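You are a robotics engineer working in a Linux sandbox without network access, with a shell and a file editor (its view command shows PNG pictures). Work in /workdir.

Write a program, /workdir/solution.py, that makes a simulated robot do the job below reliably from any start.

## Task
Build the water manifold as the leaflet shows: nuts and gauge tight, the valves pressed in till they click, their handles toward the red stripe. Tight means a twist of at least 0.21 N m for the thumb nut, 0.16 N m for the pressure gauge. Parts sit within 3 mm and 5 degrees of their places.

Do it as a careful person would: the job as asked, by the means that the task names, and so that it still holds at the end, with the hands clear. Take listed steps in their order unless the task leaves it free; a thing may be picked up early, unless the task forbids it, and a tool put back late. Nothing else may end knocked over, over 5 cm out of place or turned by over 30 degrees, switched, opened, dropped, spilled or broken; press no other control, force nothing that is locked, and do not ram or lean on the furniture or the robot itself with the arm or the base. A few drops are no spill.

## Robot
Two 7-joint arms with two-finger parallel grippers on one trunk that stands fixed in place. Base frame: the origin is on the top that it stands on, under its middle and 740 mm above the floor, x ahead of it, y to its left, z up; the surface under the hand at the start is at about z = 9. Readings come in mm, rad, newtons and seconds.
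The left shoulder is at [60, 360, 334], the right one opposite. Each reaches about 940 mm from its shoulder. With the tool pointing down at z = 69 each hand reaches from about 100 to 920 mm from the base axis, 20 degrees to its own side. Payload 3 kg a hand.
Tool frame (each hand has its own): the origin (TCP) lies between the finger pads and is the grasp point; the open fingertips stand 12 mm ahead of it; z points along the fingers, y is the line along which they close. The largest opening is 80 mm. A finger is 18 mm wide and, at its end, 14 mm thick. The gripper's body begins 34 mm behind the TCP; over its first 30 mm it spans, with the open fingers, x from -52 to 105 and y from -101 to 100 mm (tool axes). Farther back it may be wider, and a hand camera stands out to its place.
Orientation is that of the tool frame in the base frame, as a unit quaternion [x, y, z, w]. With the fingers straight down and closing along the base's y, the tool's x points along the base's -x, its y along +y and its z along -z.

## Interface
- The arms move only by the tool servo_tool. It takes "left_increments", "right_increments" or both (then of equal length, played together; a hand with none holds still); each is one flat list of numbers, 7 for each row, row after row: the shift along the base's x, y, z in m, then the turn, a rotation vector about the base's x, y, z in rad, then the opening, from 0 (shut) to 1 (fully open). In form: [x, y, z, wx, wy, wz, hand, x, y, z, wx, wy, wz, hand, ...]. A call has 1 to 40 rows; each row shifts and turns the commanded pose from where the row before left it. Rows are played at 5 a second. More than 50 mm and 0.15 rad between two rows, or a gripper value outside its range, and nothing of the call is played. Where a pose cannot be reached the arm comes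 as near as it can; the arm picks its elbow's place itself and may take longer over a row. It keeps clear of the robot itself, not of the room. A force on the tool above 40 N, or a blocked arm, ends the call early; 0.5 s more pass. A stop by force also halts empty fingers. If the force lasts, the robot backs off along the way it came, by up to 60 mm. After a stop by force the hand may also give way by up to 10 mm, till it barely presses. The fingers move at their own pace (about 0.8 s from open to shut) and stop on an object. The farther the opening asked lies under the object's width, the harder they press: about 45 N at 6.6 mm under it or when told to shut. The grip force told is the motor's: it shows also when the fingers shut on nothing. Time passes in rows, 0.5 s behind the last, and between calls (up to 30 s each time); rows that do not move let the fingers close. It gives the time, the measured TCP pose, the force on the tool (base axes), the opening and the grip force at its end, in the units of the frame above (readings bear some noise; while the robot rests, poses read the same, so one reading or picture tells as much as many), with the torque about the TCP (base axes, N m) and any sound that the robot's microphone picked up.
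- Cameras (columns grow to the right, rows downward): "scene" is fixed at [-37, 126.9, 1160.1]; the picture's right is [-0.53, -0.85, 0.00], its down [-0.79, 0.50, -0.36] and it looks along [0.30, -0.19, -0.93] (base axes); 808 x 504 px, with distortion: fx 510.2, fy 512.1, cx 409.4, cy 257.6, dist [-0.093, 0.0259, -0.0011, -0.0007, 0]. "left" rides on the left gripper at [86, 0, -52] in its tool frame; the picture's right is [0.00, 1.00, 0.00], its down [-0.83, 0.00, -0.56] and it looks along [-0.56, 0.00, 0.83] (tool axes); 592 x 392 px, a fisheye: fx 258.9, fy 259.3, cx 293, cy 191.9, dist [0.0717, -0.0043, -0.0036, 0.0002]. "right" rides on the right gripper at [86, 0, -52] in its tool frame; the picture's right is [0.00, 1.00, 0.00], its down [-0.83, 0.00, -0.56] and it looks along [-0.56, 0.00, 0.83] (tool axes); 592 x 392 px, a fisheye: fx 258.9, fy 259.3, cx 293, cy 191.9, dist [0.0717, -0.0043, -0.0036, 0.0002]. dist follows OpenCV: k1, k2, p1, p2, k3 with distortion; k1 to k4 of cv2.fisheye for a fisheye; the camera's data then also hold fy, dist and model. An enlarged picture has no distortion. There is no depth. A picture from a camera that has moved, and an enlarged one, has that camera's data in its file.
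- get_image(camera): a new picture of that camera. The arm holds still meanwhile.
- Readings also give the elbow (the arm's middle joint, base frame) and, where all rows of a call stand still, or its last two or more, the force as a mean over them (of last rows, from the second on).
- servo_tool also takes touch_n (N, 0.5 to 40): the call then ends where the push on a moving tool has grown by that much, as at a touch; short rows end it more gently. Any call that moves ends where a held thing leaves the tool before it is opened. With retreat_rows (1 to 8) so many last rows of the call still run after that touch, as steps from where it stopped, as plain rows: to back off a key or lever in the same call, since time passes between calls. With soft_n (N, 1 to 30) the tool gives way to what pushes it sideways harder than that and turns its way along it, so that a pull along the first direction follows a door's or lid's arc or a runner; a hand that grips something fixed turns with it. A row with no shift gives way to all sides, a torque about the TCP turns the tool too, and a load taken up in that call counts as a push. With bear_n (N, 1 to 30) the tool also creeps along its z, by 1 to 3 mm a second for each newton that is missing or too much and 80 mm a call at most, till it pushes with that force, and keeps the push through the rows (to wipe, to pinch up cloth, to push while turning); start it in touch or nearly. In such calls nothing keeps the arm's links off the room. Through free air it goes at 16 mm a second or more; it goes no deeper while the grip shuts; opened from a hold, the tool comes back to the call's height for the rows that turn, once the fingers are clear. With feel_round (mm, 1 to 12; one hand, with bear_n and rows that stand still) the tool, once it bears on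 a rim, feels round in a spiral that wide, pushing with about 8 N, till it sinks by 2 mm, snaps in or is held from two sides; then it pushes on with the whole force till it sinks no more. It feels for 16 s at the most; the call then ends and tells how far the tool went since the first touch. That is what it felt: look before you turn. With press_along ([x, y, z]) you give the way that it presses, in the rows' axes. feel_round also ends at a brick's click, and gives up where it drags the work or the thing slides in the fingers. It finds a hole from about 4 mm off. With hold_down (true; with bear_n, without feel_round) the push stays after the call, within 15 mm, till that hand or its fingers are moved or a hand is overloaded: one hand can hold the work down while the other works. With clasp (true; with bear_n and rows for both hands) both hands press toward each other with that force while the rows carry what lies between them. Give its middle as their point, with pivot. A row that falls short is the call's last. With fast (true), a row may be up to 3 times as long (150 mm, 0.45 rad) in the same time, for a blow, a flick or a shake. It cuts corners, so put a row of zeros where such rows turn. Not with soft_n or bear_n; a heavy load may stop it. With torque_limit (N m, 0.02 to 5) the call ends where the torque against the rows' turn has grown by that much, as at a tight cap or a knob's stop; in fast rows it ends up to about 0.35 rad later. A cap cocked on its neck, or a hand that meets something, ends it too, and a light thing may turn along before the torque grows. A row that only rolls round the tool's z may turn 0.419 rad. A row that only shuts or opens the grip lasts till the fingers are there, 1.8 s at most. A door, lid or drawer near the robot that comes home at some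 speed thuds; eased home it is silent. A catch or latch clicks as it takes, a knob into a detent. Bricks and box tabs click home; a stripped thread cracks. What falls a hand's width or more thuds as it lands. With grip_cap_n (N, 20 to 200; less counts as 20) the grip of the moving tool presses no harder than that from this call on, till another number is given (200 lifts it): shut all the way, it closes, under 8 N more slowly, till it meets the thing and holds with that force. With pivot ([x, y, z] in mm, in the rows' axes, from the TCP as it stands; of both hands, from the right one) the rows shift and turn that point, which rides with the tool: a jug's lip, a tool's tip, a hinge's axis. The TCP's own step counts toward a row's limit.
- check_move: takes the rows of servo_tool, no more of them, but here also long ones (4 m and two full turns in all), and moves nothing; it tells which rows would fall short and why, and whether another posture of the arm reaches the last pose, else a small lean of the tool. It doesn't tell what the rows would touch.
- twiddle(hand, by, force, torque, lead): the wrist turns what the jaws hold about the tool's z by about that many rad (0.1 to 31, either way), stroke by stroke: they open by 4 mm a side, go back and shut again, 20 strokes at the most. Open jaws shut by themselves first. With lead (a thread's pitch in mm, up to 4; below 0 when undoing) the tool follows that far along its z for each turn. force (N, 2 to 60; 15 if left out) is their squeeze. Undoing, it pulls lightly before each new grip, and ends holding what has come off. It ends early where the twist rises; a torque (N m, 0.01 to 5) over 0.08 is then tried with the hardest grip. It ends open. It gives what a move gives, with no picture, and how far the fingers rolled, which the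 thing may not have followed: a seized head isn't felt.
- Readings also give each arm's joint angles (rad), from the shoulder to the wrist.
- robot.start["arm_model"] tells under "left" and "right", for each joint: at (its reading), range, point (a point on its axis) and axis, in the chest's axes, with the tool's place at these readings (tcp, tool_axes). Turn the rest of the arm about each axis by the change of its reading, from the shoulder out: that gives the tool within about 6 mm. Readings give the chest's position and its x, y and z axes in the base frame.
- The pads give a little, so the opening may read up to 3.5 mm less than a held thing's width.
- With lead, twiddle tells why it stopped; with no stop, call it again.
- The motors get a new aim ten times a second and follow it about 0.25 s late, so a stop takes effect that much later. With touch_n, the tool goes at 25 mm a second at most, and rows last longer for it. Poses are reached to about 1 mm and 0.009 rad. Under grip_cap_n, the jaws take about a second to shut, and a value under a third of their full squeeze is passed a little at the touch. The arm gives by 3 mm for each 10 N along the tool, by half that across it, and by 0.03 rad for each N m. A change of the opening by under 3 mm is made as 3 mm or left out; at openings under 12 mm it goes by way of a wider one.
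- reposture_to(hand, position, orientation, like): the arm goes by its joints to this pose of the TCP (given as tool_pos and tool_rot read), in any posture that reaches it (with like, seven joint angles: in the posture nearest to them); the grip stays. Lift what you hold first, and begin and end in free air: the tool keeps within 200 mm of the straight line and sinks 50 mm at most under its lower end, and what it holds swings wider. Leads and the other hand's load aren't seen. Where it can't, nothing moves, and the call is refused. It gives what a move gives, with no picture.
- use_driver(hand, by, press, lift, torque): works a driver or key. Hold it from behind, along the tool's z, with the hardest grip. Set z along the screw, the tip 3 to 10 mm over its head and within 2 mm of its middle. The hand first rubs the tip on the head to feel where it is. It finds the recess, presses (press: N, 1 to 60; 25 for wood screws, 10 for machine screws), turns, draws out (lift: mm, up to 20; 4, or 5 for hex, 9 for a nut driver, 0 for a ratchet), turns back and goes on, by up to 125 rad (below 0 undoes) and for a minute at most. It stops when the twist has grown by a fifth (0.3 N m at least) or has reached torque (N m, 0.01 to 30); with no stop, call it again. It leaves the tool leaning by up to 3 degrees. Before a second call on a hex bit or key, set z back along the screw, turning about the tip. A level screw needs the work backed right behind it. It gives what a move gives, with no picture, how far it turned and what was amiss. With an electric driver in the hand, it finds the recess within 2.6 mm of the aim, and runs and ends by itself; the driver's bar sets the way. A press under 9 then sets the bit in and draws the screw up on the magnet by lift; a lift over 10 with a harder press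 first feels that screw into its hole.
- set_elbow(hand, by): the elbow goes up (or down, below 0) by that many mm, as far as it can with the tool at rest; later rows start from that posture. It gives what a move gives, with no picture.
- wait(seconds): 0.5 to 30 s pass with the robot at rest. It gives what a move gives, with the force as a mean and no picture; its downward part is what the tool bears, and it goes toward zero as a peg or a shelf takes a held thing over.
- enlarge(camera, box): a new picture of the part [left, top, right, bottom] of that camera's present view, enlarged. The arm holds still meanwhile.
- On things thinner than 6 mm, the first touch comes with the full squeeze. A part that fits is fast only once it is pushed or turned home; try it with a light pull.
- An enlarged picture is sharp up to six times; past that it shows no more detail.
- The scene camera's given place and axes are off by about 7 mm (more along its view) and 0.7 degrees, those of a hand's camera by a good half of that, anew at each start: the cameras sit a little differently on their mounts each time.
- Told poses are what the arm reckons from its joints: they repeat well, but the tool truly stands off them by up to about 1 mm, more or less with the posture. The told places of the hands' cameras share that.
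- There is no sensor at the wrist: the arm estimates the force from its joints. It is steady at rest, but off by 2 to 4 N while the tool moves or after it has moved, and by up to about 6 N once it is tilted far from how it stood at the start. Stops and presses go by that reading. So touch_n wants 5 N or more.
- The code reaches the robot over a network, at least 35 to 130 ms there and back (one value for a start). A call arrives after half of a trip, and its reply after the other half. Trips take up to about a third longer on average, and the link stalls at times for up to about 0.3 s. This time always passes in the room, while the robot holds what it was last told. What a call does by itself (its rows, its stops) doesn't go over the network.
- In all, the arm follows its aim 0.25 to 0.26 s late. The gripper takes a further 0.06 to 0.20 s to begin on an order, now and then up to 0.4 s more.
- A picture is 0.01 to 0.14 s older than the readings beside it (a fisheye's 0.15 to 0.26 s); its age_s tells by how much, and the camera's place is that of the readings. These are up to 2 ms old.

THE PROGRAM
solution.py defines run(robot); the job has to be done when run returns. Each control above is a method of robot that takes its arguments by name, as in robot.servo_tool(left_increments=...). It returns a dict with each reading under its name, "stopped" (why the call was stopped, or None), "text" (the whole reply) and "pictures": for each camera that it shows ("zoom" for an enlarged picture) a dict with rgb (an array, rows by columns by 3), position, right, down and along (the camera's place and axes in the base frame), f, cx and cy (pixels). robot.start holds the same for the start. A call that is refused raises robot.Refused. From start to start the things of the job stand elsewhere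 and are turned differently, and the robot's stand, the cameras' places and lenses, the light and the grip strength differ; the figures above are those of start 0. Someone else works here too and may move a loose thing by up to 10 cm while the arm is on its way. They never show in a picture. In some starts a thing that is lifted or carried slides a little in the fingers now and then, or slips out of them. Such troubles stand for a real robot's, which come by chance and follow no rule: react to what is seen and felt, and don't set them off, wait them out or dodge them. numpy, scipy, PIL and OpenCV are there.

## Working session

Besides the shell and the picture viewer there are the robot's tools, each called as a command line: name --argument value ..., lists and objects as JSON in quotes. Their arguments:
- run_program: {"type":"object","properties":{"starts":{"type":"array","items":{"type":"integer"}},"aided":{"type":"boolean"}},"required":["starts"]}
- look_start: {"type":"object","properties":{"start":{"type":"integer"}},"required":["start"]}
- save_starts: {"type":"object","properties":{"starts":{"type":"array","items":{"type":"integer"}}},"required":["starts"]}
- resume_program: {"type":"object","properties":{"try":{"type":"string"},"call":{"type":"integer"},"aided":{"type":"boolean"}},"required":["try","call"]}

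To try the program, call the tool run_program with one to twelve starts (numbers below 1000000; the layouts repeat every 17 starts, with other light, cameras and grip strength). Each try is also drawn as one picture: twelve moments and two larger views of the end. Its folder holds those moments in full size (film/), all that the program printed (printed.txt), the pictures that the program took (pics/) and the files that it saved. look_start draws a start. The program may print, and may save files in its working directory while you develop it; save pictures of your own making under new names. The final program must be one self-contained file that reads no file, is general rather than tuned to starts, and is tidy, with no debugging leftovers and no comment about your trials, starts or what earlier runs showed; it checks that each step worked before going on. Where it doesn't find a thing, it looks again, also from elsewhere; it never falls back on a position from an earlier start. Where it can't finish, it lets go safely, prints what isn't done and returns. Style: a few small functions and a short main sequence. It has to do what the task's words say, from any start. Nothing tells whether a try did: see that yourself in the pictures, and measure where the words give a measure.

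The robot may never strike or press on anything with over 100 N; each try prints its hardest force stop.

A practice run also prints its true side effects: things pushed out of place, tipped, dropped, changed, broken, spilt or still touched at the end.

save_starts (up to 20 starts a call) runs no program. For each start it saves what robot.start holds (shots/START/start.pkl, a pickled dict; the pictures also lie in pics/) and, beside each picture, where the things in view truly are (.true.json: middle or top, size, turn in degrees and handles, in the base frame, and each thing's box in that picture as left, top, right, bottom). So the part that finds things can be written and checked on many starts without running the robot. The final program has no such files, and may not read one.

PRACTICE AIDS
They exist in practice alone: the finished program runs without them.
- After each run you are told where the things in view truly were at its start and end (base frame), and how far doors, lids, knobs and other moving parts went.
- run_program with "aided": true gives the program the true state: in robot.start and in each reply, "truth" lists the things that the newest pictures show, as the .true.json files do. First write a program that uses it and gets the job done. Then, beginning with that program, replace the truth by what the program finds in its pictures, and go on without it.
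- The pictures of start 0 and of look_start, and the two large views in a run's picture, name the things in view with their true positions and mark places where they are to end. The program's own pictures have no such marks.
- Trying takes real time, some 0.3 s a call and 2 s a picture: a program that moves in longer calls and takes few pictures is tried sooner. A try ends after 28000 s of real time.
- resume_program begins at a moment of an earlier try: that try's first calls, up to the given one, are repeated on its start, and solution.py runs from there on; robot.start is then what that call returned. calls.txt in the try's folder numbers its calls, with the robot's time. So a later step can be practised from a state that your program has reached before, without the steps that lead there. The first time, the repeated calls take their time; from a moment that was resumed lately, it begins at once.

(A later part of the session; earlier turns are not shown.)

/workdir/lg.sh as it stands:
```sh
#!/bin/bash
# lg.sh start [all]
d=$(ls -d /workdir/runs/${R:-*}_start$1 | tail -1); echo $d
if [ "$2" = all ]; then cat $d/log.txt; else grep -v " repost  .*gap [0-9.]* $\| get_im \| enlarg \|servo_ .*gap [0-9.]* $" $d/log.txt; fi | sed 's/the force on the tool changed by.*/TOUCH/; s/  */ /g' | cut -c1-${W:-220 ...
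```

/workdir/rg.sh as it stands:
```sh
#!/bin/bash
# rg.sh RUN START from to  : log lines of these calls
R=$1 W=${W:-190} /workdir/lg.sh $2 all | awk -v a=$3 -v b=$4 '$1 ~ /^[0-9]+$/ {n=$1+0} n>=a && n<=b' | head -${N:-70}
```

```bash
cd /workdir && cat runs/032_start97/solution.py | tail -32; cut -c1-200 runs/032_start97/printed.txt | head -50; tail -28 runs/033_start97/solution.py; cut -c1-220 runs/033_start97/printed.txt | head -50
```

```text
import numpy as np
from scipy.spatial.transform import Rotation as R
def run(robot):
    def nut():
        tr=robot.get_image(camera='left')['truth']
        t=min((t for t in tr if t['name']=='thumb nut'),key=lambda t:abs(t['centre'][1]-445)); return t['yaw'],t['centre'][2]
    def row(a,n=1,g=0,**k): return robot.servo_tool(left_increments=[0,0,0,0,0,a/n,g]*n,**k)
    def tq(n=3): return np.round([robot.wait(seconds=0.5)['left_torque'][2] for _ in range(n)],2)
    print('open',tq(),nut(),robot.start['left_joint angles'][6])
    r=row(0,3); print('shut',tq(6),r['left_gripper_force'],r['left_contact_force'],nut())
    a=0
    for i in range(22):
        r=row(-0.05); a+=0.05; t=tq(); print('%.2f'%a,t,'%.2f'%t.mean(),r['left_contact_force'],nut() if i%3==2 else '',[l for l in r['text'].split('\n') if 'heard' in l])
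    for i in range(8):
        r=row(0.02); a-=0.02; t=tq(); print('%.2f'%a,t,'%.2f'%t.mean(),nut() if i%3==1 else '')
    row(0,3,0.6); print('open',tq(),nut())
open [-0.15 -0.15 -0.15] (-177.0, 73.0) -1.038
shut [ 0.17 -0.44 -0.29  0.14 -0.14 -0.25] 31.7 [-1.1, 0.5, -0.8] (-177.0, 73.0)
0.05 [ 0.24  0.14 -0.23] 0.05 [-0.7, -1.3, -0.7]  []
0.10 [-0.2   0.19  0.31] 0.10 [1.3, -0.3, 1.0]  []
0.15 [-0.14 -0.27 -0.42] -0.28 [0.4, 2.6, 0.0] (174.0, 73.0) []
0.20 [ 0.24  0.22 -0.43] 0.01 [1.0, 4.7, -2.1]  []
0.25 [ 0.04 -0.05  0.15] 0.05 [0.1, 2.6, -3.0]  []
0.30 [ 0.23  0.04 -0.13] 0.05 [1.3, 2.2, 2.2] (168.0, 73.0) []
0.35 [-0.25 -0.23  0.11] -0.12 [-0.6, 1.7, -1.6]  []
0.40 [-0.25 -0.1  -0.15] -0.17 [-0.8, -0.1, 1.5]  []
0.45 [-0.21 -0.35 -0.32] -0.29 [-1.9, 0.3, 1.1] (167.0, 73.0) []
0.50 [ 0.08 -0.3  -0.28] -0.17 [-1.2, -0.4, 1.8]  []
0.55 [-0.17 -0.52 -0.28] -0.32 [-2.2, -0.8, 0.6]  []
0.60 [-0.34 -0.09 -0.1 ] -0.18 [0.6, 2.9, -1.2] (167.0, 73.0) []
0.65 [-0.15 -0.62 -0.65] -0.47 [0.0, -2.1, -0.8]  []
0.70 [-0.27 -0.69 -0.23] -0.40 [-2.2, 3.5, -0.5]  []
0.75 [-0.34  0.09 -0.17] -0.14 [-0.7, 0.0, -0.2] (168.0, 73.0) []
0.80 [-0.1   0.1   0.12] 0.04 [-2.4, -1.0, 0.4]  []
0.85 [ 0.07 -0.03 -0.15] -0.04 [-2.0, 3.4, 1.2]  []
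0.90 [-0.03 -0.06 -0.12] -0.07 [-1.4, 2.3, -1.0] (166.0, 73.0) []
0.95 [ 0.    0.05 -0.19] -0.05 [-2.3, 1.8, -0.1]  []
1.00 [-0.01 -0.01  0.02] 0.00 [0.3, 2.6, -3.2]  []
1.05 [-0.16 -0.16 -0.26] -0.19 [0.2, 1.5, 0.5] (166.0, 73.0) []
1.10 [-0.15 -0.16 -0.09] -0.13 [0.0, 0.8, 0.7]  []
1.08 [-0.18 -0.23 -0.06] -0.16 
1.06 [-0.27 -0.07  0.05] -0.10 (166.0, 73.0)
1.04 [-0.14 -0.14 -0.17] -0.15 
1.02 [-0.37 -0.09 -0.33] -0.26 
1.00 [-0.2  -0.04 -0.18] -0.14 (167.0, 73.0)
0.98 [-0.17 -0.19 -0.32] -0.23 
0.96 [-0.13 -0.25 -0.2 ] -0.19 
0.94 [-0.17 -0.13 -0.18] -0.16 (167.0, 73.0)
open [-0.27 -0.28 -0.27] (167.0, 73.0)
import numpy as np
def run(robot):
    def nut():
        tr=robot.get_image(camera='left')['truth']
        t=min((t for t in tr if t['name']=='thumb nut'),key=lambda t:abs(t['centre'][1]-445)); return t['yaw']
    def row(a,n=1,g=0,z=0,**k): return robot.servo_tool(left_increments=[0,0,z/n/1000,0,0,a/n,g/80]*n,**k)
    def tq(n=3): return np.round([robot.wait(seconds=0.5)['left_torque'][2] for _ in range(n)],2)
    print([t for t in robot.get_image(camera='left')['truth'] if t['name']=='thumb nut'][:1])
    for z in (0,3,3):
      row(0,3,40,z)
      for g,cap in ((30.5,200),(29.5,200),(28,200),(0,20),(0,200)):
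        r=row(0,3,g,grip_cap_n=cap); print(r['left_tool_pos'][2],g,cap,tq(6),r['left_gripper_force'],r['left_finger_gap'],'still rows',row(0,10,g)['left_torque'][2],'wait3',robot.wait(seconds=3)['left_torque'][2]); row(0,3,40)
    row(0,3,40,-6); print('open',tq(),nut())
    row(0,3,0,grip_cap_n=20)
    for i in range(12):
        r=row(0.1,2); t=tq(4); print('%.1f'%(i*.1+.1),r['left_torque'][2],t,'%.2f'%t.mean(),nut())
    row(0,3,40); print('open',tq(),nut())
[{'name': 'thumb nut', 'centre': [340.0, 445.0, 73.0], 'size': [32.0, 32.0, 19.0], 'yaw': -177.0, 'tilt': 0, 'foot_top_z': [64.0, 83.0]}]
78.4 30.5 200 [ 0.19 -0.4   0.07 -0.02 -0.49 -0.26] 31.5 30.6 still rows -0.17 wait3 0.08
78.2 29.5 200 [-0.4  -0.15 -0.34 -0.19 -0.19 -0.43] 18.9 30.6 still rows -0.46 wait3 -0.14
78.0 28 200 [-0.44 -0.44 -0.13 -0.47 -0.02 -0.11] 19.0 30.6 still rows -0.42 wait3 0.07
78.8 0 20 [-0.09 -0.28 -0.24 -0.44 -0.1  -0.46] 18.9 30.6 still rows -0.39 wait3 -0.36
78.7 0 200 [-0.11  0.16  0.17  0.16  0.14  0.14] 31.6 30.6 still rows -0.49 wait3 0.16
81.6 30.5 200 [-0.36 -0.36 -0.36 -0.35 -0.36 -0.36] 1.1 30.9 still rows -0.35 wait3 -0.34
81.5 29.5 200 [-0.16 -0.52 -0.45 -0.61 -0.59 -0.55] 19.1 30.6 still rows -0.61 wait3 -0.58
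81.3 28 200 [-0.4  -0.43 -0.27 -0.29 -0.05 -0.54] 19.0 30.6 still rows -0.39 wait3 -0.57
81.2 0 20 [-0.03 -0.09 -0.53 -0.34 -0.04 -0.42] 19.2 30.6 still rows -0.5 wait3 -0.44
81.1 0 200 [ 0.1   0.    0.09 -0.02 -0.43 -0.35] 32.5 30.6 still rows -0.4 wait3 -0.49
84.4 30.5 200 [-0.25 -0.26 -0.27 -0.25 -0.25 -0.27] 1.7 30.9 still rows -0.27 wait3 -0.26
84.3 29.5 200 [-0.39  0.06 -0.49 -0.26 -0.09 -0.31] 18.7 30.6 still rows -0.5 wait3 -0.02
84.1 28 200 [-0.22 -0.48  0.06 -0.16 -0.42 -0.17] 19.1 30.6 still rows -0.26 wait3 -0.5
84.0 0 20 [ 0.08 -0.01 -0.27 -0.5  -0.18 -0.44] 18.7 30.6 still rows 0.08 wait3 -0.45
84.8 0 200 [-0.08 -0.43 -0.45 -0.48  0.06  0.15] 31.5 30.3 still rows 0.06 wait3 0.19
open [-0.15 -0.14 -0.15] -178.0
0.1 -0.16 [-0.06 -0.15 -0.57 -0.08] -0.21 -173.0
0.2 -0.28 [-0.33  0.12 -0.29  0.02] -0.12 -167.0
0.3 -0.37 [ 0.06 -0.29  0.11 -0.09] -0.05 -161.0
0.4 -0.15 [-0.39 -0.5  -0.38 -0.18] -0.36 -155.0
0.5 -0.09 [-0.3  -0.41 -0.44 -0.26] -0.35 -150.0
0.6 -0.04 [-0.37 -0.28 -0.19 -0.03] -0.22 -144.0
0.7 -0.19 [-0.27 -0.15 -0.29 -0.04] -0.19 -138.0
0.8 -0.25 [-0.18 -0.1  -0.26 -0.26] -0.20 -133.0
0.9 -0.23 [-0.15 -0.11 -0.18 -0.26] -0.17 -127.0
1.0 -0.11 [-0.23 -0.25 -0.17 -0.21] -0.21 -121.0
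1.1 -0.24 [-0.19 -0.11 -0.2  -0.18] -0.17 -115.0
1.2 -0.12 [-0.26 -0.18 -0.25 -0.18] -0.22 -110.0
open [-0.18 -0.18 -0.18] -110.0
```

```bash
cd /workdir; for s in 105 101 98 110; do grep -n twiddle runs/034_start$s/calls.txt | cut -c1-120; grep -h "gripper_force" runs/034_start$s/calls.txt | head -2; done; cat runs/034_start105/printed.txt | head
```

```text
250:250 558.5 s twiddle
251:251 622.3 s twiddle
252:252 677.9 s twiddle
316:316 842.4 s twiddle
317:317 905.4 s twiddle
318:318 940.4 s twiddle
418:418 1191.4 s twiddle
249:249 547.8 s twiddle
250:250 612.2 s twiddle
251:251 658.3 s twiddle
314:314 816.2 s twiddle
315:315 879.5 s twiddle
316:316 916.1 s twiddle
358:358 983.4 s twiddle
440:440 1193.4 s twiddle
441:441 1216.8 s twiddle
462:462 1262.6 s twiddle
483:483 1308.6 s twiddle
504:504 1355.5 s twiddle
525:525 1400.1 s twiddle
259:259 572.9 s twiddle
260:260 635.5 s twiddle
261:261 674.2 s twiddle
339:339 866.7 s twiddle
340:340 917.6 s twiddle
341:341 964.4 s twiddle
409:409 1146.5 s twiddle
253:253 535.0 s twiddle
254:254 601.4 s twiddle
255:255 638.1 s twiddle
358:358 860.2 s twiddle
359:359 925.8 s twiddle
360:360 965.4 s twiddle
441:441 1161.4 s twiddle
442:442 1185.6 s twiddle
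Trouble: the gauge seems to have been moved
The manifold is built.
```

```bash
cd /workdir && cat > t9.py <<'EOF'
import numpy as np
def run(robot):
    s=robot.start; h=min(('left','right'),key=lambda h:s[h+'_tool_pos'][2]); P=np.array(s[h+'_tool_pos'])
    def nut():
        tr=robot.get_image(camera=h)['truth']
        return min((t for t in tr if t['name'] in('thumb nut','pressure gauge')),key=lambda t:np.linalg.norm(P-t['centre']))['yaw']
    def row(a,n=1,g=0,**k): return robot.servo_tool(**{h+'_increments':[0,0,0,0,0,a/n,g/80]*n},**k)
    def tq(n=3): return np.array([robot.wait(seconds=0.5)[h+'_torque'][2] for _ in range(n)])
    def show(a,r):
        t=tq(6); print('%.1f'%a,nut(),'%.2f..%.2f'%(t.min(),t.max()),*[l for l in r['text'].split('\n') if 'heard' in l or 'stopped' in l])
    g=s[h+'_finger_gap']
    print(h,'open',tq(2),nut(),s[h+'_joint angles'][6])
    r=row(0.1,1,g); sg=np.sign(r[h+'_joint angles'][6]-s[h+'_joint angles'][6])
    r=row((sg*1.5-r[h+'_joint angles'][6])*sg,20,g); print('open',tq(2),r[h+'_joint angles'][6])
    r=row(0,3); print('grip',r[h+'_gripper_force']); show(0,r); a=0
    for i in range(14):
        a+=.2; show(a,row(-0.2,2))
    row(0,3,g); print('open',tq(2),nut()); row(0,3)
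    for i in range(11):
        a-=.2; show(a,row(0.2,2))
    row(0,3,g); print('open',tq(2),nut())
EOF
cp solution.py bak/solution_034.py; cp t9.py solution.py
```

```text
(no output)
```

resume_program --try "034_start105" --call 252 --aided true

```text
start 105: the program ran to its end; ended at 906 s after 224 calls; force stops 0; side effects: none; picture: runs/035_start105/film.png
truly, at the start (base frame, mm): hot water manifold middle [417.0, 398.0, 23.0], turned -165.0 degrees; cold water manifold middle [323.0, 279.0, 23.0], turned 177.0 degrees; clamp strap middle [255.0, 550.0, 9.0], turned 170.0 degrees; clamp strap middle [477.0, 553.0, 9.0], turned 118.0 degrees; hot outlet valve middle [491.0, -141.0, 12.0], turned 100.0 degrees; hot outlet valve middle [505.0, -382.0, 12.0], turned -90.0 degrees; hot outlet valve middle [578.0, -222.0, 12.0], turned 135.0 degrees; cold outlet valve middle [219.0, -421.0, 12.0], turned 30.0 degrees; cold outlet valve middle [357.0, -145.0, 34.0], turned -127.0 degrees; thumb nut middle [412.0, -245.0, 30.0], turned -91.0 degrees; thumb nut middle [425.0, -297.0, 30.0], turned -80.0 degrees; pressure gauge middle [474.0, 3.0, 21.0], turned -158.0 degrees; manifold leaflet middle [656.0, 58.0, 133.0], turned -90.0 degrees
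truly, at the end (base frame, mm): hot water manifold middle [245.0, 73.0, 49.0], turned -90.0 degrees; cold water manifold middle [335.0, 73.0, 49.0], turned -90.0 degrees; clamp strap middle [289.0, 195.0, 56.0], turned 90.0 degrees; clamp strap middle [291.0, -75.0, 56.0], turned -90.0 degrees; hot outlet valve middle [491.0, -141.0, 12.0], turned 100.0 degrees; hot outlet valve middle [505.0, -382.0, 12.0], turned -90.0 degrees; hot outlet valve middle [578.0, -222.0, 12.0], turned 135.0 degrees; cold outlet valve middle [219.0, -421.0, 12.0], turned 30.0 degrees; cold outlet valve middle [357.0, -145.0, 34.0], turned -127.0 degrees; thumb nut middle [412.0, -245.0, 30.0], turned -91.0 degrees; thumb nut middle [290.0, 195.0, 74.0], turned 8.0 degrees; pressure gauge middle [474.0, 3.0, 21.0], turned -158.0 degrees; manifold leaflet middle [656.0, 58.0, 133.0], turned -90.0 degrees
right open [-0.07 -0.07] -84.0 -1.773
open [-0.03 -0.03] -1.532
grip 31.0
0.0 -84.0 -0.21..-0.07
0.2 -87.0 0.05..0.23
0.4 -95.0 0.02..0.30
0.6 -95.0 -0.19..0.05
0.8 -95.0 -0.27..0.04
1.0 -95.0 -0.09..0.29
1.2 -96.0 -0.27..-0.01
1.4 -96.0 0.02..0.51
1.6 -96.0 -0.16..0.24
1.8 -96.0 -0.23..0.11
2.0 -97.0 -0.04..0.32
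2.2 -97.0 -0.13..0.23
2.4 -96.0 -0.43..-0.06
2.6 -97.0 -0.10..0.20
2.8 -97.0 -0.26..-0.04
open [-0.08 -0.08] -97.0
2.6 -96.0 -0.09..0.12
2.4 -95.0 -0.30..0.06
2.2 -84.0 -0.22..0.15
2.0 -73.0 -0.31..-0.01
1.8 -61.0 -0.18..0.11
1.6 -50.0 -0.06..0.09
1.4 -38.0 -0.04..-0.01
1.2 -27.0 -0.07..-0.05
1.0 -15.0 -0.10..-0.08
0.8 -4.0 -0.06..-0.05
0.6 8.0 -0.04..-0.03
open [-0.06 -0.05] 8.0
```

```bash
cd /workdir; R=034 W=200 ./lg.sh 96 | grep -v "^ # aim\|^CHECK" | sed -n 1,130p
```

```text
/workdir/runs/034_start96
 # calib left 4 [-1.62 -4.09 1.98] [0.45 0.07 0.35] [339.99 309.76 0.05] 0.29988556300907243
 # calib right 4 [-0.27 -6.33 3.11] [-0. 0.08 -0.19] [338.58 310.14 0.05] 0.22639884124743326
 # fixture [ 62.23 -336.84 0.04] [ 0.02 0.02 -0.13]
 # fixture [237.37 13.27 0.11] [-0.03 0.06 -0.78]
 # search red bar [202.42 578.94 22.59] [ 0. -0. 1.] score 1.48 ERR [-0.6 -0.1 -0.4] tilt 0/0
 # search blue bar [529.23 562.91 22.46] [ 0. -0. 1.] score 1.58 ERR [-0.8 -0.1 -0.5] tilt 0/0
 # search red valve [ 284.96 -195.95 12.39] [-0. 1. -0.] score 1.34 ERR [-1. 0.1 0.4] tilt 90/91
 # search red valve [167.96 70.4 12.37] [ 0. 1. -0.] score 1.35 ERR [-1. 0.4 0.4] tilt 90/91
 # search red valve [411.51 91.86 29.41] [-0.02 -0.76 0.65] score 1.04 ERR [-1.5 0.9 1.4] tilt 50/47
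 # search blue valve [ 487.04 -164.41 12.55] [ 0. 1. -0.] score 1.29 ERR [-2. 0.6 0.6] tilt 90/91
 # search blue valve [276.02 97. 12.41] [-0. 1. 0.] score 1.22 ERR [-1. 0. 0.4] tilt 90/91
 # search blue valve [ 400.59 -209.98 12.4 ] [-0. 1. -0.] score 1.40 ERR [-1.4 0. 0.4] tilt 90/91
 # search strap [173.94 692.94 8.49] [ 0. -0. 1.] score 1.59 ERR [-1.1 -0.1 -0.5] tilt 0/0
 # search strap [387.01 866.84 8.64] [ 0. -0. 1.] score 1.47 ERR [-1. -0.2 -0.4] tilt 0/0
 # search gauge [ 570.46 -104.64 20.93] [ 0. -0. 1.] score 1.39 ERR [-1.5 0.4 -0.1] tilt 0/0
 # search nut [465.42 11.5 29.45] [-0. 0. 1.] score 1.50 ERR [-0.6 0.5 -0.5] tilt 0/0
 # search nut [484.93 -63.5 29.38] [ 0. -0. 1.] score 1.49 ERR [-1.1 0.5 -0.6] tilt 0/0
SAVED s0 call 58
 # search blue bar [529.39 563.46 22.48] [-0. -0. 1.] score 1.51 ERR [-0.6 0.5 -0.5] tilt 0/0
 # pick blue bar left 41 [ 0. 8. 20.] [ 0. -0.26 -0.97] [ 0. -0.26 -0.97]
 # last look [ 0.23 -0.17 0.04] [-0. 0. 0.03] q 0.92 ERR [-0.4 0.3 -0.5] tilt 0/0
 # hold blue bar [ 0.03 0.3 -0.25] [0. 0.17 0.07] q 0.82 ERR [-0.4 0.3 0.1] tilt 0/0
 # hold blue bar [ 0.08 -0. -0.09] [0. 0.08 0.03] q 0.86 ERR [ 0. 0.3 -0.1] tilt 0/0
 # hold blue bar [0.05 0.04 0.13] [ 0. -0.02 -0.02] q 0.79 ERR [-0.5 0.4 -0.7] tilt 0/0
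85 173s/526 L servo_ {'touch_n': 6} d=[ -0.45 -0.09 -23.01] [385.3 318.1 45.8] F [-0.4 1.7 0.1] gap 30.0 stopped in row 12 (left hand): TOUCH
 # left [ 0.05 0.39 -0.09]
 # sits blue bar [ 0.35 0.43 -1.6 ] [-0.07 1.33 0.01] q 0.54 ERR [-0.6 0.3 -1.6] tilt 1/0
SAVED s1 call 94
 # search red bar [202.74 579.4 22.39] [0. 0. 1.] score 1.76 ERR [-0.3 0.4 -0.6] tilt 0/0
 # search strap [174.75 693.4 8.42] [-0. 0. 1.] score 1.84 ERR [-0.2 0.4 -0.6] tilt 0/0
 # pick red bar left 40 [ 0. -20.2 42.5] [ 0. 0.71 -0.71] [-0.69 -0.15 -0.71]
 # last look [ 0.53 0.75 -0.09] [-0. -0. 0.08] q 0.91 ERR [ 0.3 1.1 -0.7] tilt 0/0
REFUSED left the red bar has slipped out
 # TROUBLE the red bar has slipped out
 # search red bar [219.29 581.49 22.26] [0. 0. 1.] score 1.77 ERR [-0.7 0.5 -0.7] tilt 0/0
 # search red bar [219.45 581.18 22.15] [0. 0. 1.] score 1.79 ERR [-0.6 0.2 -0.9] tilt 0/0
 # search strap [174.71 693.55 8.56] [-0. -0. 1.] score 1.80 ERR [-0.3 0.6 -0.4] tilt 0/0
 # pick red bar left 40 [ 0. -20.2 42.5] [ 0. 0.71 -0.71] [-0.69 -0.15 -0.71]
 # last look [ 0.36 0.68 -0.03] [-0. 0. 0.04] q 0.88 ERR [-0.2 0.9 -0.9] tilt 0/0
 # hold red bar [-0.09 0.11 -0.17] [ 0.05 -0.32 -0.16] q 0.84 ERR [-0.1 -0.1 -0.4] tilt 0/2
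 # hold red bar [-0.21 -0.01 0. ] [ 0.02 -0.15 -0.04] q 0.54 ERR [0.4 0.1 1.6] tilt 0/5
 # slid? [-2.39 0.14 -1.73] [ 0.04 -4.95 -0.06] q 0.88 score 0.70 ERR [ 0.5 -0.8 0.1] tilt 5/5
 # TROUBLE the red bar has slid in the fingers
 # TROUBLE no way was found
147 322s/777 L servo_ {'touch_n': 6} d=[ 0. 0. -146.53] [538.7 670.1 41.6] F [1.8 1.7 2.8] gap 29.4 the left forearm leant on something, up to 21 N | stopped in row 40 (left hand): TOUCH
 # search red bar [504.58 670.28 23.6 ] [-0. 0. 1.] score 1.74 ERR [-0.4 1.3 0.6] tilt 0/0
 # pick red bar left 40 [ 0. -20.2 42.5] [ 0. 0.26 -0.97] [-0.26 -0. -0.97]
 # last look [ 0.52 -0.04 0.1 ] [ 0. -0. 0.02] q 0.91 ERR [0.1 1.2 0.7] tilt 0/0
 # hold red bar [0.13 0.1 0.04] [ 0. 0.04 -0.02] q 0.94 ERR [-1.1 1.3 0.8] tilt 0/0
 # hold red bar [ 0.32 -0.23 0.31] [ 0.01 -0.18 -0.26] q 0.66 ERR [0.3 1.9 2.8] tilt 0/3
 # hold red bar [ 0.08 -0.3 0.28] [ 0.01 -0.16 -0.14] q 0.72 ERR [-0.4 1.7 2.2] tilt 1/3
 # left [ -1.52 0.65 102.7 ]
 # left after feeling [-1.52 0.75 99.8 ]
 # TROUBLE the red bar does not go in
 # hold red bar [ 0.02 -0.03 0.21] [ 0.01 -0.12 -0.13] q 0.79 ERR [-0.1 1.6 2.5] tilt 0/3
 # hold red bar [-0.04 -0.1 0.14] [ 0.01 -0.09 -0.11] q 0.80 ERR [0. 2.7 2.1] tilt 0/3
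 # left [-1.32 0.61 98.29]
 # left after feeling [-1.32 0.81 95.19]
 # TROUBLE the red bar does not go in
 # hold red bar [-0.05 -0.08 0.06] [ 0.01 -0.12 -0.03] q 0.81 ERR [0.2 2.5 1.8] tilt 0/3
 # hold red bar [-0.12 0.22 0.01] [ 0.01 -0.11 -0.01] q 0.83 ERR [-0.3 2. 2.1] tilt 0/3
 # left [ 1.24 0.85 96. ]
 # left after feeling [ 1.64 0.25 94.7 ]
 # TROUBLE the red bar does not go in
204 493s/1036 L servo_ {'touch_n': 6} d=[ 0. 0. -146.12] [479.8 610.8 45. ] F [1.6 0.8 1.8] gap 26.7 stopped in row 40 (left hand): TOUCH
 # search red bar [446.92 610.37 22.25] [-0. 0. 1.] score 1.73 ERR [-0.1 0.4 -0.8] tilt 0/0
 # pick red bar left 41 [ 0. -20. 20.] [ 0. 0.26 -0.97] [-0.26 0. -0.97]
 # last look [0.27 0.75 0.13] [-0. -0. 0.04] q 0.90 ERR [ 0.2 1.1 -0.6] tilt 0/0
 # hold red bar [ 0.17 0.35 -0.18] [0. 0.03 0.05] q 0.85 ERR [-0. 1.1 -0.8] tilt 0/0
REFUSED left reposture_to was refused: it found no way there; nothing moved
REFUSED left reposture_to was refused: it found no way there; nothing moved
REFUSED left reposture_to was refused: it found no way there; nothing moved
 # TROUBLE reposture_to was refused: it found no way there; nothing moved
REFUSED left reposture_to was refused: it found no way there; nothing moved
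REFUSED left reposture_to was refused: it found no way there; nothing moved
REFUSED left reposture_to was refused: it found no way there; nothing moved
 # TROUBLE reposture_to was refused: it found no way there; nothing moved
REFUSED left reposture_to was refused: it found no way there; nothing moved
REFUSED left reposture_to was refused: it found no way there; nothing moved
REFUSED left reposture_to was refused: it found no way there; nothing moved
 # TROUBLE reposture_to was refused: it found no way there; nothing moved
246 622s/1261 L servo_ {'touch_n': 6} d=[ 0. 0. -146.82] [479.5 610.4 19.4] F [1.7 0.9 2.3] gap 30.0 stopped in row 40 (left hand): TOUCH
 # search red bar [445.01 609.86 22.78] [-0. 0. 1.] score 1.81 ERR [-1. 0.9 -0.2] tilt 0/0
 # pick red bar left 41 [ 0. -20. 20.] [ 0. 0.26 -0.97] [-0.26 0. -0.97]
 # last look [0.59 0.28 0.18] [-0. -0. 0.01] q 0.86 ERR [-0.4 1.1 -0. ] tilt 0/0
 # hold red bar [0.14 0.21 0.07] [-0. 0. 0.05] q 0.88 ERR [-0.5 0.9 -0.2] tilt 0/0
REFUSED left reposture_to was refused: it found no way there; nothing moved
REFUSED left reposture_to was refused: it found no way there; nothing moved
REFUSED left reposture_to was refused: it found no way there; nothing moved
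 # TROUBLE reposture_to was refused: it found no way there; nothing moved
 # TROUBLE no way was found
 # TROUBLE no way was found
279 716s/1422 L servo_ {'touch_n': 6} d=[ 0. 0. -146.92] [478.2 610.4 20.5] F [0.2 2.3 0.3] gap 30.0 stopped in row 40 (left hand): TOUCH
 # search red bar [445.06 610.27 22.7 ] [-0. -0. 1.] score 1.76 ERR [-0.9 0.3 -0.3] tilt 0/0
 # pick red bar left 40 [ 0. -20.2 42.5] [ 0. 0.26 -0.97] [-0.26 -0. -0.97]
 # last look [0.82 0.36 0.17] [ 0. -0. 0.02] q 0.91 ERR [-0.1 0.6 -0.1] tilt 0/0
 # hold red bar [ 0.39 -0.02 0.01] [ 0. -0.04 -0.04] q 0.89 ERR [0.2 0.9 0.2] tilt 0/0
 # hold red bar [ 0.16 -0.16 -0.06] [-0.01 0. 0.08] q 0.90 ERR [ 0.6 0.2 -0.1] tilt 0/0
 # hold red bar [ 0.09 0.06 -0.15] [-0. 0.03 0.02] q 0.88 ERR [ 0.3 0.2 -0.4] tilt 0/0
 # left [ -1.33 1. 102.34]
 # left after feeling [-1.33 0.9 98.74]
 # TROUBLE the red bar does not go in
 # hold red bar [ 0.01 -0.08 -0.1 ] [-0. 0.06 0.03] q 0.90 ERR [-0. 0.9 -0.2] tilt 0/0
 # hold red bar [ 0.09 0.14 -0.13] [-0. 0.02 0.02] q 0.88 ERR [-0.2 -0. -0.1] tilt 0/0
 # left [ -0.72 0.76 101.95]
 # left after feeling [-0.92 0.86 96.55]
 # TROUBLE the red bar does not go in
 # hold red bar [ 0.1 -0.12 0.08] [ 0. 0.02 -0.04] q 0.93 ERR [-0.1 0.7 -0.3] tilt 0/0
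 # hold red bar [ 0.1 0.06 -0.01] [0. 0.03 0.01] q 0.90 ERR [0.1 0.3 0.2] tilt 0/0
 # left [ -0.6 0.89 102.28]
 # left after feeling [-1.3 1.09 96.88]
 # TROUBLE the red bar does not go in
336 886s/1673 L servo_ {'touch_n': 6} d=[ 0. 0. -146.04] [539.9 610.8 44.9] F [0.3 0.6 2.3] gap 26.7 stopped in row 40 (left hand): TOUCH
 # END hot water manifold [169.2 299.4 22.9] 0.0 0
 # END cold water manifold [46.4 12.7 49. ] -90.0 0
 # END clamp strap [-162.5 383.3 8.7] -100.0 0
 # END clamp strap [ 50.9 556.7 8.8] 2.0 0
 # END hot outlet valve [ -54. -506. 12.1] 13.0 91
 # END hot outlet valve [ 73.8 -219.3 28.1] -90.0 47
 # END hot outlet valve [-170.2 -239.7 11.9] 73.0 91
 # END cold outlet valve [ 62. -520.3 12.1] -24.0 91
 # END cold outlet valve [ 149.1 -475.5 12.2] 155.0 91
 # END cold outlet valve [ -62.2 -213. 12. ] 7.0 91
 # END thumb nut [ 126.6 -299.5 30.1] -72.0 0
 # END thumb nut [ 146.4 -374.5 30.1] -72.0 0
 # END pressure gauge [ 232.3 -415.8 21.2] -157.0 0
 # END manifold leaflet [345.4 1. 133.1] -94.0 0
```

```bash
cd /workdir && W=260 N=90 ./rg.sh 034 96 124 180 | grep -v "get_im\|enlarg"; cat src/kin.py
```

```text
 # search red bar [219.45 581.18 22.15] [0. 0. 1.] score 1.79 ERR [-0.6 0.2 -0.9] tilt 0/0
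 # search strap [174.71 693.55 8.56] [-0. -0. 1.] score 1.80 ERR [-0.3 0.6 -0.4] tilt 0/0
126 263s/680 L servo_ d=[0. 0. 0.] [204.3 667.5 223.5] F [0.5 0.3 0.5] gap 40.0 
127 267s/683 L repost [292.3 597.2 84.3] F [0.8 1.2 0.9] gap 40.0 
 # pick red bar left 40 [ 0. -20.2 42.5] [ 0. 0.71 -0.71] [-0.69 -0.15 -0.71]
 # last look [ 0.36 0.68 -0.03] [-0. 0. 0.04] q 0.88 ERR [-0.2 0.9 -0.9] tilt 0/0
131 271s/687 L servo_ {'touch_n': 8} d=[-26.58 -5.54 -28.27] [266.7 590.8 56.6] F [1.4 0.2 1.4] gap 40.0 
132 272s/688 L servo_ {'touch_n': 8} d=[-14.81 -2.09 -14.61] [251.1 589. 41.6] F [1.6 1.8 0.2] gap 40.0 
133 274s/690 L servo_ d=[0. 0. 0.] [251.1 589. 41.5] F [1.9 2.4 0.1] gap 29.4 
134 275s/692 L servo_ {'touch_n': 15} d=[ 0. 0. 15.] [251.6 589.1 57.3] F [-0.1 2.2 -2.3] gap 29.4 
135 281s/698 L servo_ {'touch_n': 20} d=[ 29.06 6.23 116.94] [280.4 595.6 173.5] F [ 0.5 1.4 -2.5] gap 29.4 
 # hold red bar [-0.09 0.11 -0.17] [ 0.05 -0.32 -0.16] q 0.84 ERR [-0.1 -0.1 -0.4] tilt 0/2
138 288s/717 L repost [299.5 445.6 264.4] F [ 1.3 3.8 -0.2] gap 29.4 
139 290s/719 L repost [293.3 289.9 207.9] F [ 1.1 2.4 -1.1] gap 29.4 
 # hold red bar [-0.21 -0.01 0. ] [ 0.02 -0.15 -0.04] q 0.54 ERR [0.4 0.1 1.6] tilt 0/5
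 # slid? [-2.39 0.14 -1.73] [ 0.04 -4.95 -0.06] q 0.88 score 0.70 ERR [ 0.5 -0.8 0.1] tilt 5/5
142 301s/743 L servo_ {'touch_n': 15} d=[ 0. 0. 139.72] [293.3 290.3 347.8] F [ 0.5 2.7 -2.8] gap 29.4 
 # TROUBLE the red bar has slid in the fingers
143 302s/745 L servo_ d=[0. 0. 0.] [293.3 290.3 347.7] F [ 0.4 2.5 -2.7] gap 29.4 
 # TROUBLE no way was found
144 304s/749 L servo_ d=[0. 0. 0.] [293.3 290.4 347.7] F [ 0.4 2.6 -2.8] gap 29.4 
145 311s/763 L repost [372.5 498. 303.9] F [ 1.3 0.5 -1.8] gap 29.4 
146 314s/766 L repost [538.1 669.9 182.2] F [-0.4 1.9 -0.3] gap 29.4 
147 322s/777 L servo_ {'touch_n': 6} d=[ 0. 0. -146.53] [538.7 670.1 41.6] F [1.8 1.7 2.8] gap 29.4 the left forearm leant on something, up to 21 N | stopped in row 40 (left hand): TOUCH
148 324s/780 L servo_ d=[0. 0. 0.] [538.7 670.1 41.6] F [1.8 1.5 2.4] gap 41.3 
149 326s/782 L servo_ d=[46.1 -0.04 38.4 ] [585. 669.1 79.8] F [-0.7 1.6 -0.1] gap 41.3 
150 328s/785 L repost [537.2 671.5 240.8] F [0.7 2.8 0.2] gap 41.3 
153 332s/790 L repost [494.2 757. 224.8] F [0.1 2.5 0.8] gap 41.3 
 # search red bar [504.58 670.28 23.6 ] [-0. 0. 1.] score 1.74 ERR [-0.4 1.3 0.6] tilt 0/0
156 339s/806 L servo_ d=[0. 0. 0.] [494.2 756.9 224.7] F [0.1 2.6 0.7] gap 41.3 
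157 342s/809 L repost [552.5 670.1 101.7] F [1. 1.7 0.3] gap 41.3 
 # pick red bar left 40 [ 0. -20.2 42.5] [ 0. 0.26 -0.97] [-0.26 -0. -0.97]
 # last look [ 0.52 -0.04 0.1 ] [ 0. -0. 0.02] q 0.91 ERR [0.1 1.2 0.7] tilt 0/0
161 346s/814 L servo_ {'touch_n': 8} d=[ -9.79 0.25 -38.55] [543.4 670.4 62.8] F [1.2 0.5 2.5] gap 41.3 
162 347s/816 L servo_ {'touch_n': 8} d=[ -5.48 -0.19 -19.26] [537.9 669.9 43.6] F [1.1 0.7 1.4] gap 41.3 
163 349s/817 L servo_ d=[0. 0. 0.] [538. 669.9 43.9] F [0.9 1. 2. ] gap 26.7 
164 350s/820 L servo_ {'touch_n': 15} d=[ 0. 0. 15.] [537.7 669.4 58.8] F [-0.3 1.8 -1.6] gap 26.7 
165 356s/828 L servo_ {'touch_n': 20} d=[ 10.91 0.06 127.83] [547.9 670. 186.1] F [ 0. 0.6 -1.9] gap 26.7 
 # hold red bar [0.13 0.1 0.04] [ 0. 0.04 -0.02] q 0.94 ERR [-1.1 1.3 0.8] tilt 0/0
168 363s/846 L repost [502.8 558.9 367.3] F [ 0.3 1.7 -0.9] gap 26.7 
169 366s/851 L repost [293.5 289.3 208.3] F [ 2.1 1.2 -0.9] gap 26.7 
 # hold red bar [ 0.32 -0.23 0.31] [ 0.01 -0.18 -0.26] q 0.66 ERR [0.3 1.9 2.8] tilt 0/3
 # aim [ 1.16 -0.09 -0.12] q 0.34
172 370s/857 L servo_ {'touch_n': 8} d=[ 1.18 -0.51 -111.23] [293.4 289.1 172.1] F [-0.2 2.2 -0.6] gap 26.7 
 # hold red bar [ 0.08 -0.3 0.28] [ 0.01 -0.16 -0.14] q 0.72 ERR [-0.4 1.7 2.2] tilt 1/3
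 # aim [ 0.92 -0.36 -0.08] q 0.26
175 372s/860 L servo_ {'touch_n': 8} d=[ 1.52 -0.65 -81.7 ] [293.4 289.2 172.1] F [ 0. 2.5 -0.8] gap 26.7 
176 381s/870 L servo_ {'touch_n': 6} d=[ 1.52 -0.75 -105.7 ] [293.4 289.1 172.1] F [-0.2 2.5 -0.6] gap 26.7 
 # left [ -1.52 0.65 102.7 ]
177 393s/888 L servo_ {'bear_n': 8, 'feel_round': 3, 'press_along': [0, 0, -1]} d=[0. 0. 0.] [293.4 289.2 169.2] F [-0.7 1.9 -0.7] gap 26.7 
 # left after feeling [-1.52 0.75 99.8 ]
178 400s/897 L servo_ {'touch_n': 15} d=[ 0. 0. 139.72] [293.4 289.2 308.7] F [ 0.5 1.2 -2.1] gap 26.7 
 # TROUBLE the red bar does not go in
179 401s/898 L servo_ d=[0. 0. 0.] [293.4 289.2 309.2] F [ 0.9 1.3 -2.2] gap 26.7 
180 402s/901 L repost [294.5 288.8 209.2] F [ 0.9 0.9 -0.5] gap 26.7 


# ---------------------------------------------------------------- kinematics


class Chain:
    """The joints of one arm."""

    def __init__(self, model, chest):
        self.at, self.axis = np.array(model["at"]), unit(np.array(model["axis"]) @ chest[:3, :3].T)
        self.point = apply(chest, model["point"])
        self.low, self.high = (np.array(model["range"]) + (0.03, -0.03)).T
        self.tool = chest @ pose(model["tcp"], Rotation.from_matrix(np.array(model["tool_axes"]).T).as_matrix())
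        self.rest = np.array([0, 0, 0, 2.1, 0, 1.0, (self.low[6] + self.high[6]) / 2])
        self.shunned = collections.deque(maxlen=10)

    def forward(self, q):
        """Tool poses, joint places and joint axes for rows of joint angles."""
        T = np.tile(np.eye(4), (len(q), 1, 1))
        points, axes = [], []
        for axis, point, angle in zip(self.axis, self.point, (q - self.at).T):
            points.append(T[:, :3, :3] @ point + T[:, :3, 3])
            axes.append(T[:, :3, :3] @ axis)
            step = np.tile(np.eye(4), (len(q), 1, 1))
            step[:, :3, :3] = Rotation.from_rotvec(angle[:, None] * axis).as_matrix()
            step[:, :3, 3] = point - step[:, :3, :3] @ point
            T = T @ step
        return T @ self.tool, np.stack(points, 1), np.stack(axes, 1)

    def follow(self, goals, q, rounds=40):
        """Joint angles near q that reach the goals, and whether they do."""
        q = np.clip(q, self.low, self.high)
        for k in range(rounds + 1):
            T, points, axes = self.forward(q)
            turn = Rotation.from_matrix(goals[:, :3, :3] @ T[:, :3, :3].swapaxes(1, 2)).as_rotvec()
            error = np.hstack([(goals - T)[:, :3, 3] / 400, turn])
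            if k == rounds:
                return q, np.abs(error).max(1) < 0.003
            J = np.concatenate([np.cross(axes, T[:, None, :3, 3] - points) / 400, axes], 2).swapaxes(1, 2)
            room = np.clip(np.stack([q - self.low, self.high - q]) + 0.08, 0, 0.6)
            ease = (k < rounds - 8) * np.clip(
                (self.rest - q) * [.02, 0, .15, 0, .05, 0, .02] + 0.03 * (1 / room[0] - 1 / room[1]), -0.3, 0.3)
            wanted = error[..., None] - J @ ease[..., None]
            move = ease + (J.swapaxes(1, 2) @ np.linalg.solve(J @ J.swapaxes(1, 2) + 1e-3 * np.eye(6), wanted))[..., 0]
            q = np.clip(q + move / np.maximum(1, np.abs(move).max(1, keepdims=True) / 0.4), self.low, self.high)

    def strain(self, q):
        """How awkward a posture is: far from rest, near a limit, or with the elbow or the wrist nearly straight."""
        room = np.minimum(q - self.low, self.high - q)
        return ((q - self.rest) ** 2 @ [.1, .1, .3, .1, .15, .1, .05] + (np.maximum(0.3 - room, 0) ** 2).sum(-1) * 25
                + np.maximum(1.1 - q[..., 3], 0) ** 2 * 50 + np.maximum(0.3 - q[..., 5], 0) * 8)

    def doubtful(self, q):
        """The added cost of swinging to a posture: it may fold the wrist onto the shoulder, or have failed lately."""
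        return (25 * (q[..., 3] + np.maximum(0.2 * np.abs(np.sin(q[..., 2])), 0.17 * (q[..., 5] < 0)) > 3.0)
                + sum(np.where(np.abs(q - shunned)[..., :4].max(-1) < 0.1, np.inf, 0) for shunned in self.shunned))

    def postures(self, goals):
        """For each goal the postures that reach it, at many rolls of the last joint (nan: none)."""
        (tool,), (points,), (axes,) = self.forward(np.zeros((1, 7)))
        signs, roll = axes.sum(1).round(), np.linspace(self.low[6], self.high[6], 48)
        unroll = np.array([tool[:3, :3] @ apply(spin(-axes[6], angle), np.eye(3)).T for angle in roll])
        R = goals[:, None, :3, :3] @ unroll
        wrist = goals[:, None, :3, 3] + R @ (points[5] - points[6]) + (goals[:, None, :3, :3] @ ((points[6] - tool[:3, 3]) @ tool[:3, :3]))
        x, y, z = np.einsum("nkij,nki->jnk", R, points[1] - wrist)
        upper, lower = (points[[1, 5]] - points[3]) @ [1, 0, 1j]
        with np.errstate(invalid="ignore"):
            elbow = np.angle(lower / upper) % (2 * np.pi) - np.arccos(
                (abs(upper) ** 2 + abs(lower) ** 2 - x * x - y * y - z * z) / abs(2 * upper * lower))
            back = upper * np.exp(1j * elbow) - lower
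            across = np.sqrt(back.real ** 2 - y * y) * np.array([1, -1])[:, None, None]
        twist, tip = np.angle(back.real * (across - 1j * y)), np.angle((x + 1j * z) * (across - 1j * back.imag) / 1j) + np.pi / 2
        forearm = np.nan_to_num(np.stack(np.broadcast_arrays(elbow, twist, tip), -1))
        R = R @ Rotation.from_euler("YZY", forearm.reshape(-1, 3)).inv().as_matrix().reshape(*twist.shape, 3, 3)
        q = [np.stack(np.broadcast_arrays(np.arctan2(s * R[..., 1, 2], s * R[..., 0, 2]), s * np.arccos(R[..., 2, 2].clip(-1, 1)),
                                          np.arctan2(s * R[..., 2, 1], -s * R[..., 2, 0]), elbow, twist, tip, roll * signs[6]), -1)
             for s in (1, -1)]
        return np.concatenate(np.concatenate(q), 1) * signs

    def solve(self, goals):
        """The easiest posture for each goal and its strain (inf: out of reach)."""
        goals = np.array(goals).reshape(-1, 4, 4)
        q = self.postures(goals)
        strain = np.where(((q >= self.low) & (q <= self.high)).all(2), self.strain(q) + self.doubtful(q), np.inf)
        q, strain = np.nan_to_num(q[np.arange(len(q)), strain.argmin(1)]), strain.min(1)
        eased, reached = self.follow(goals, q, 16)
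        less = np.where(reached, self.strain(eased) + self.doubtful(eased), np.inf)
        return np.where((less < strain)[:, None], eased, q), np.minimum(less, strain)

    def links(self, q):
        """Centres of balls that enclose the arm: two at the shoulder, three to the elbow, four to the wrist, one past it."""
        T, points, axes = self.forward(q)
        shoulder, elbow, wrist = points[:, 1], points[:, 3], points[:, 5]
        return np.stack([shoulder + k * axes[:, 1] for k in (-75, 75)] + [shoulder + (elbow - shoulder) * k for k in (.3, .65, 1)]
                        + [elbow + (wrist - elbow) * k for k in (.25, .5, .75, 1)] + [T[:, :3, 3] - 205 * T[:, :3, 2]], 1)

    def tools(self, q):
        return self.forward(q)[0]
```

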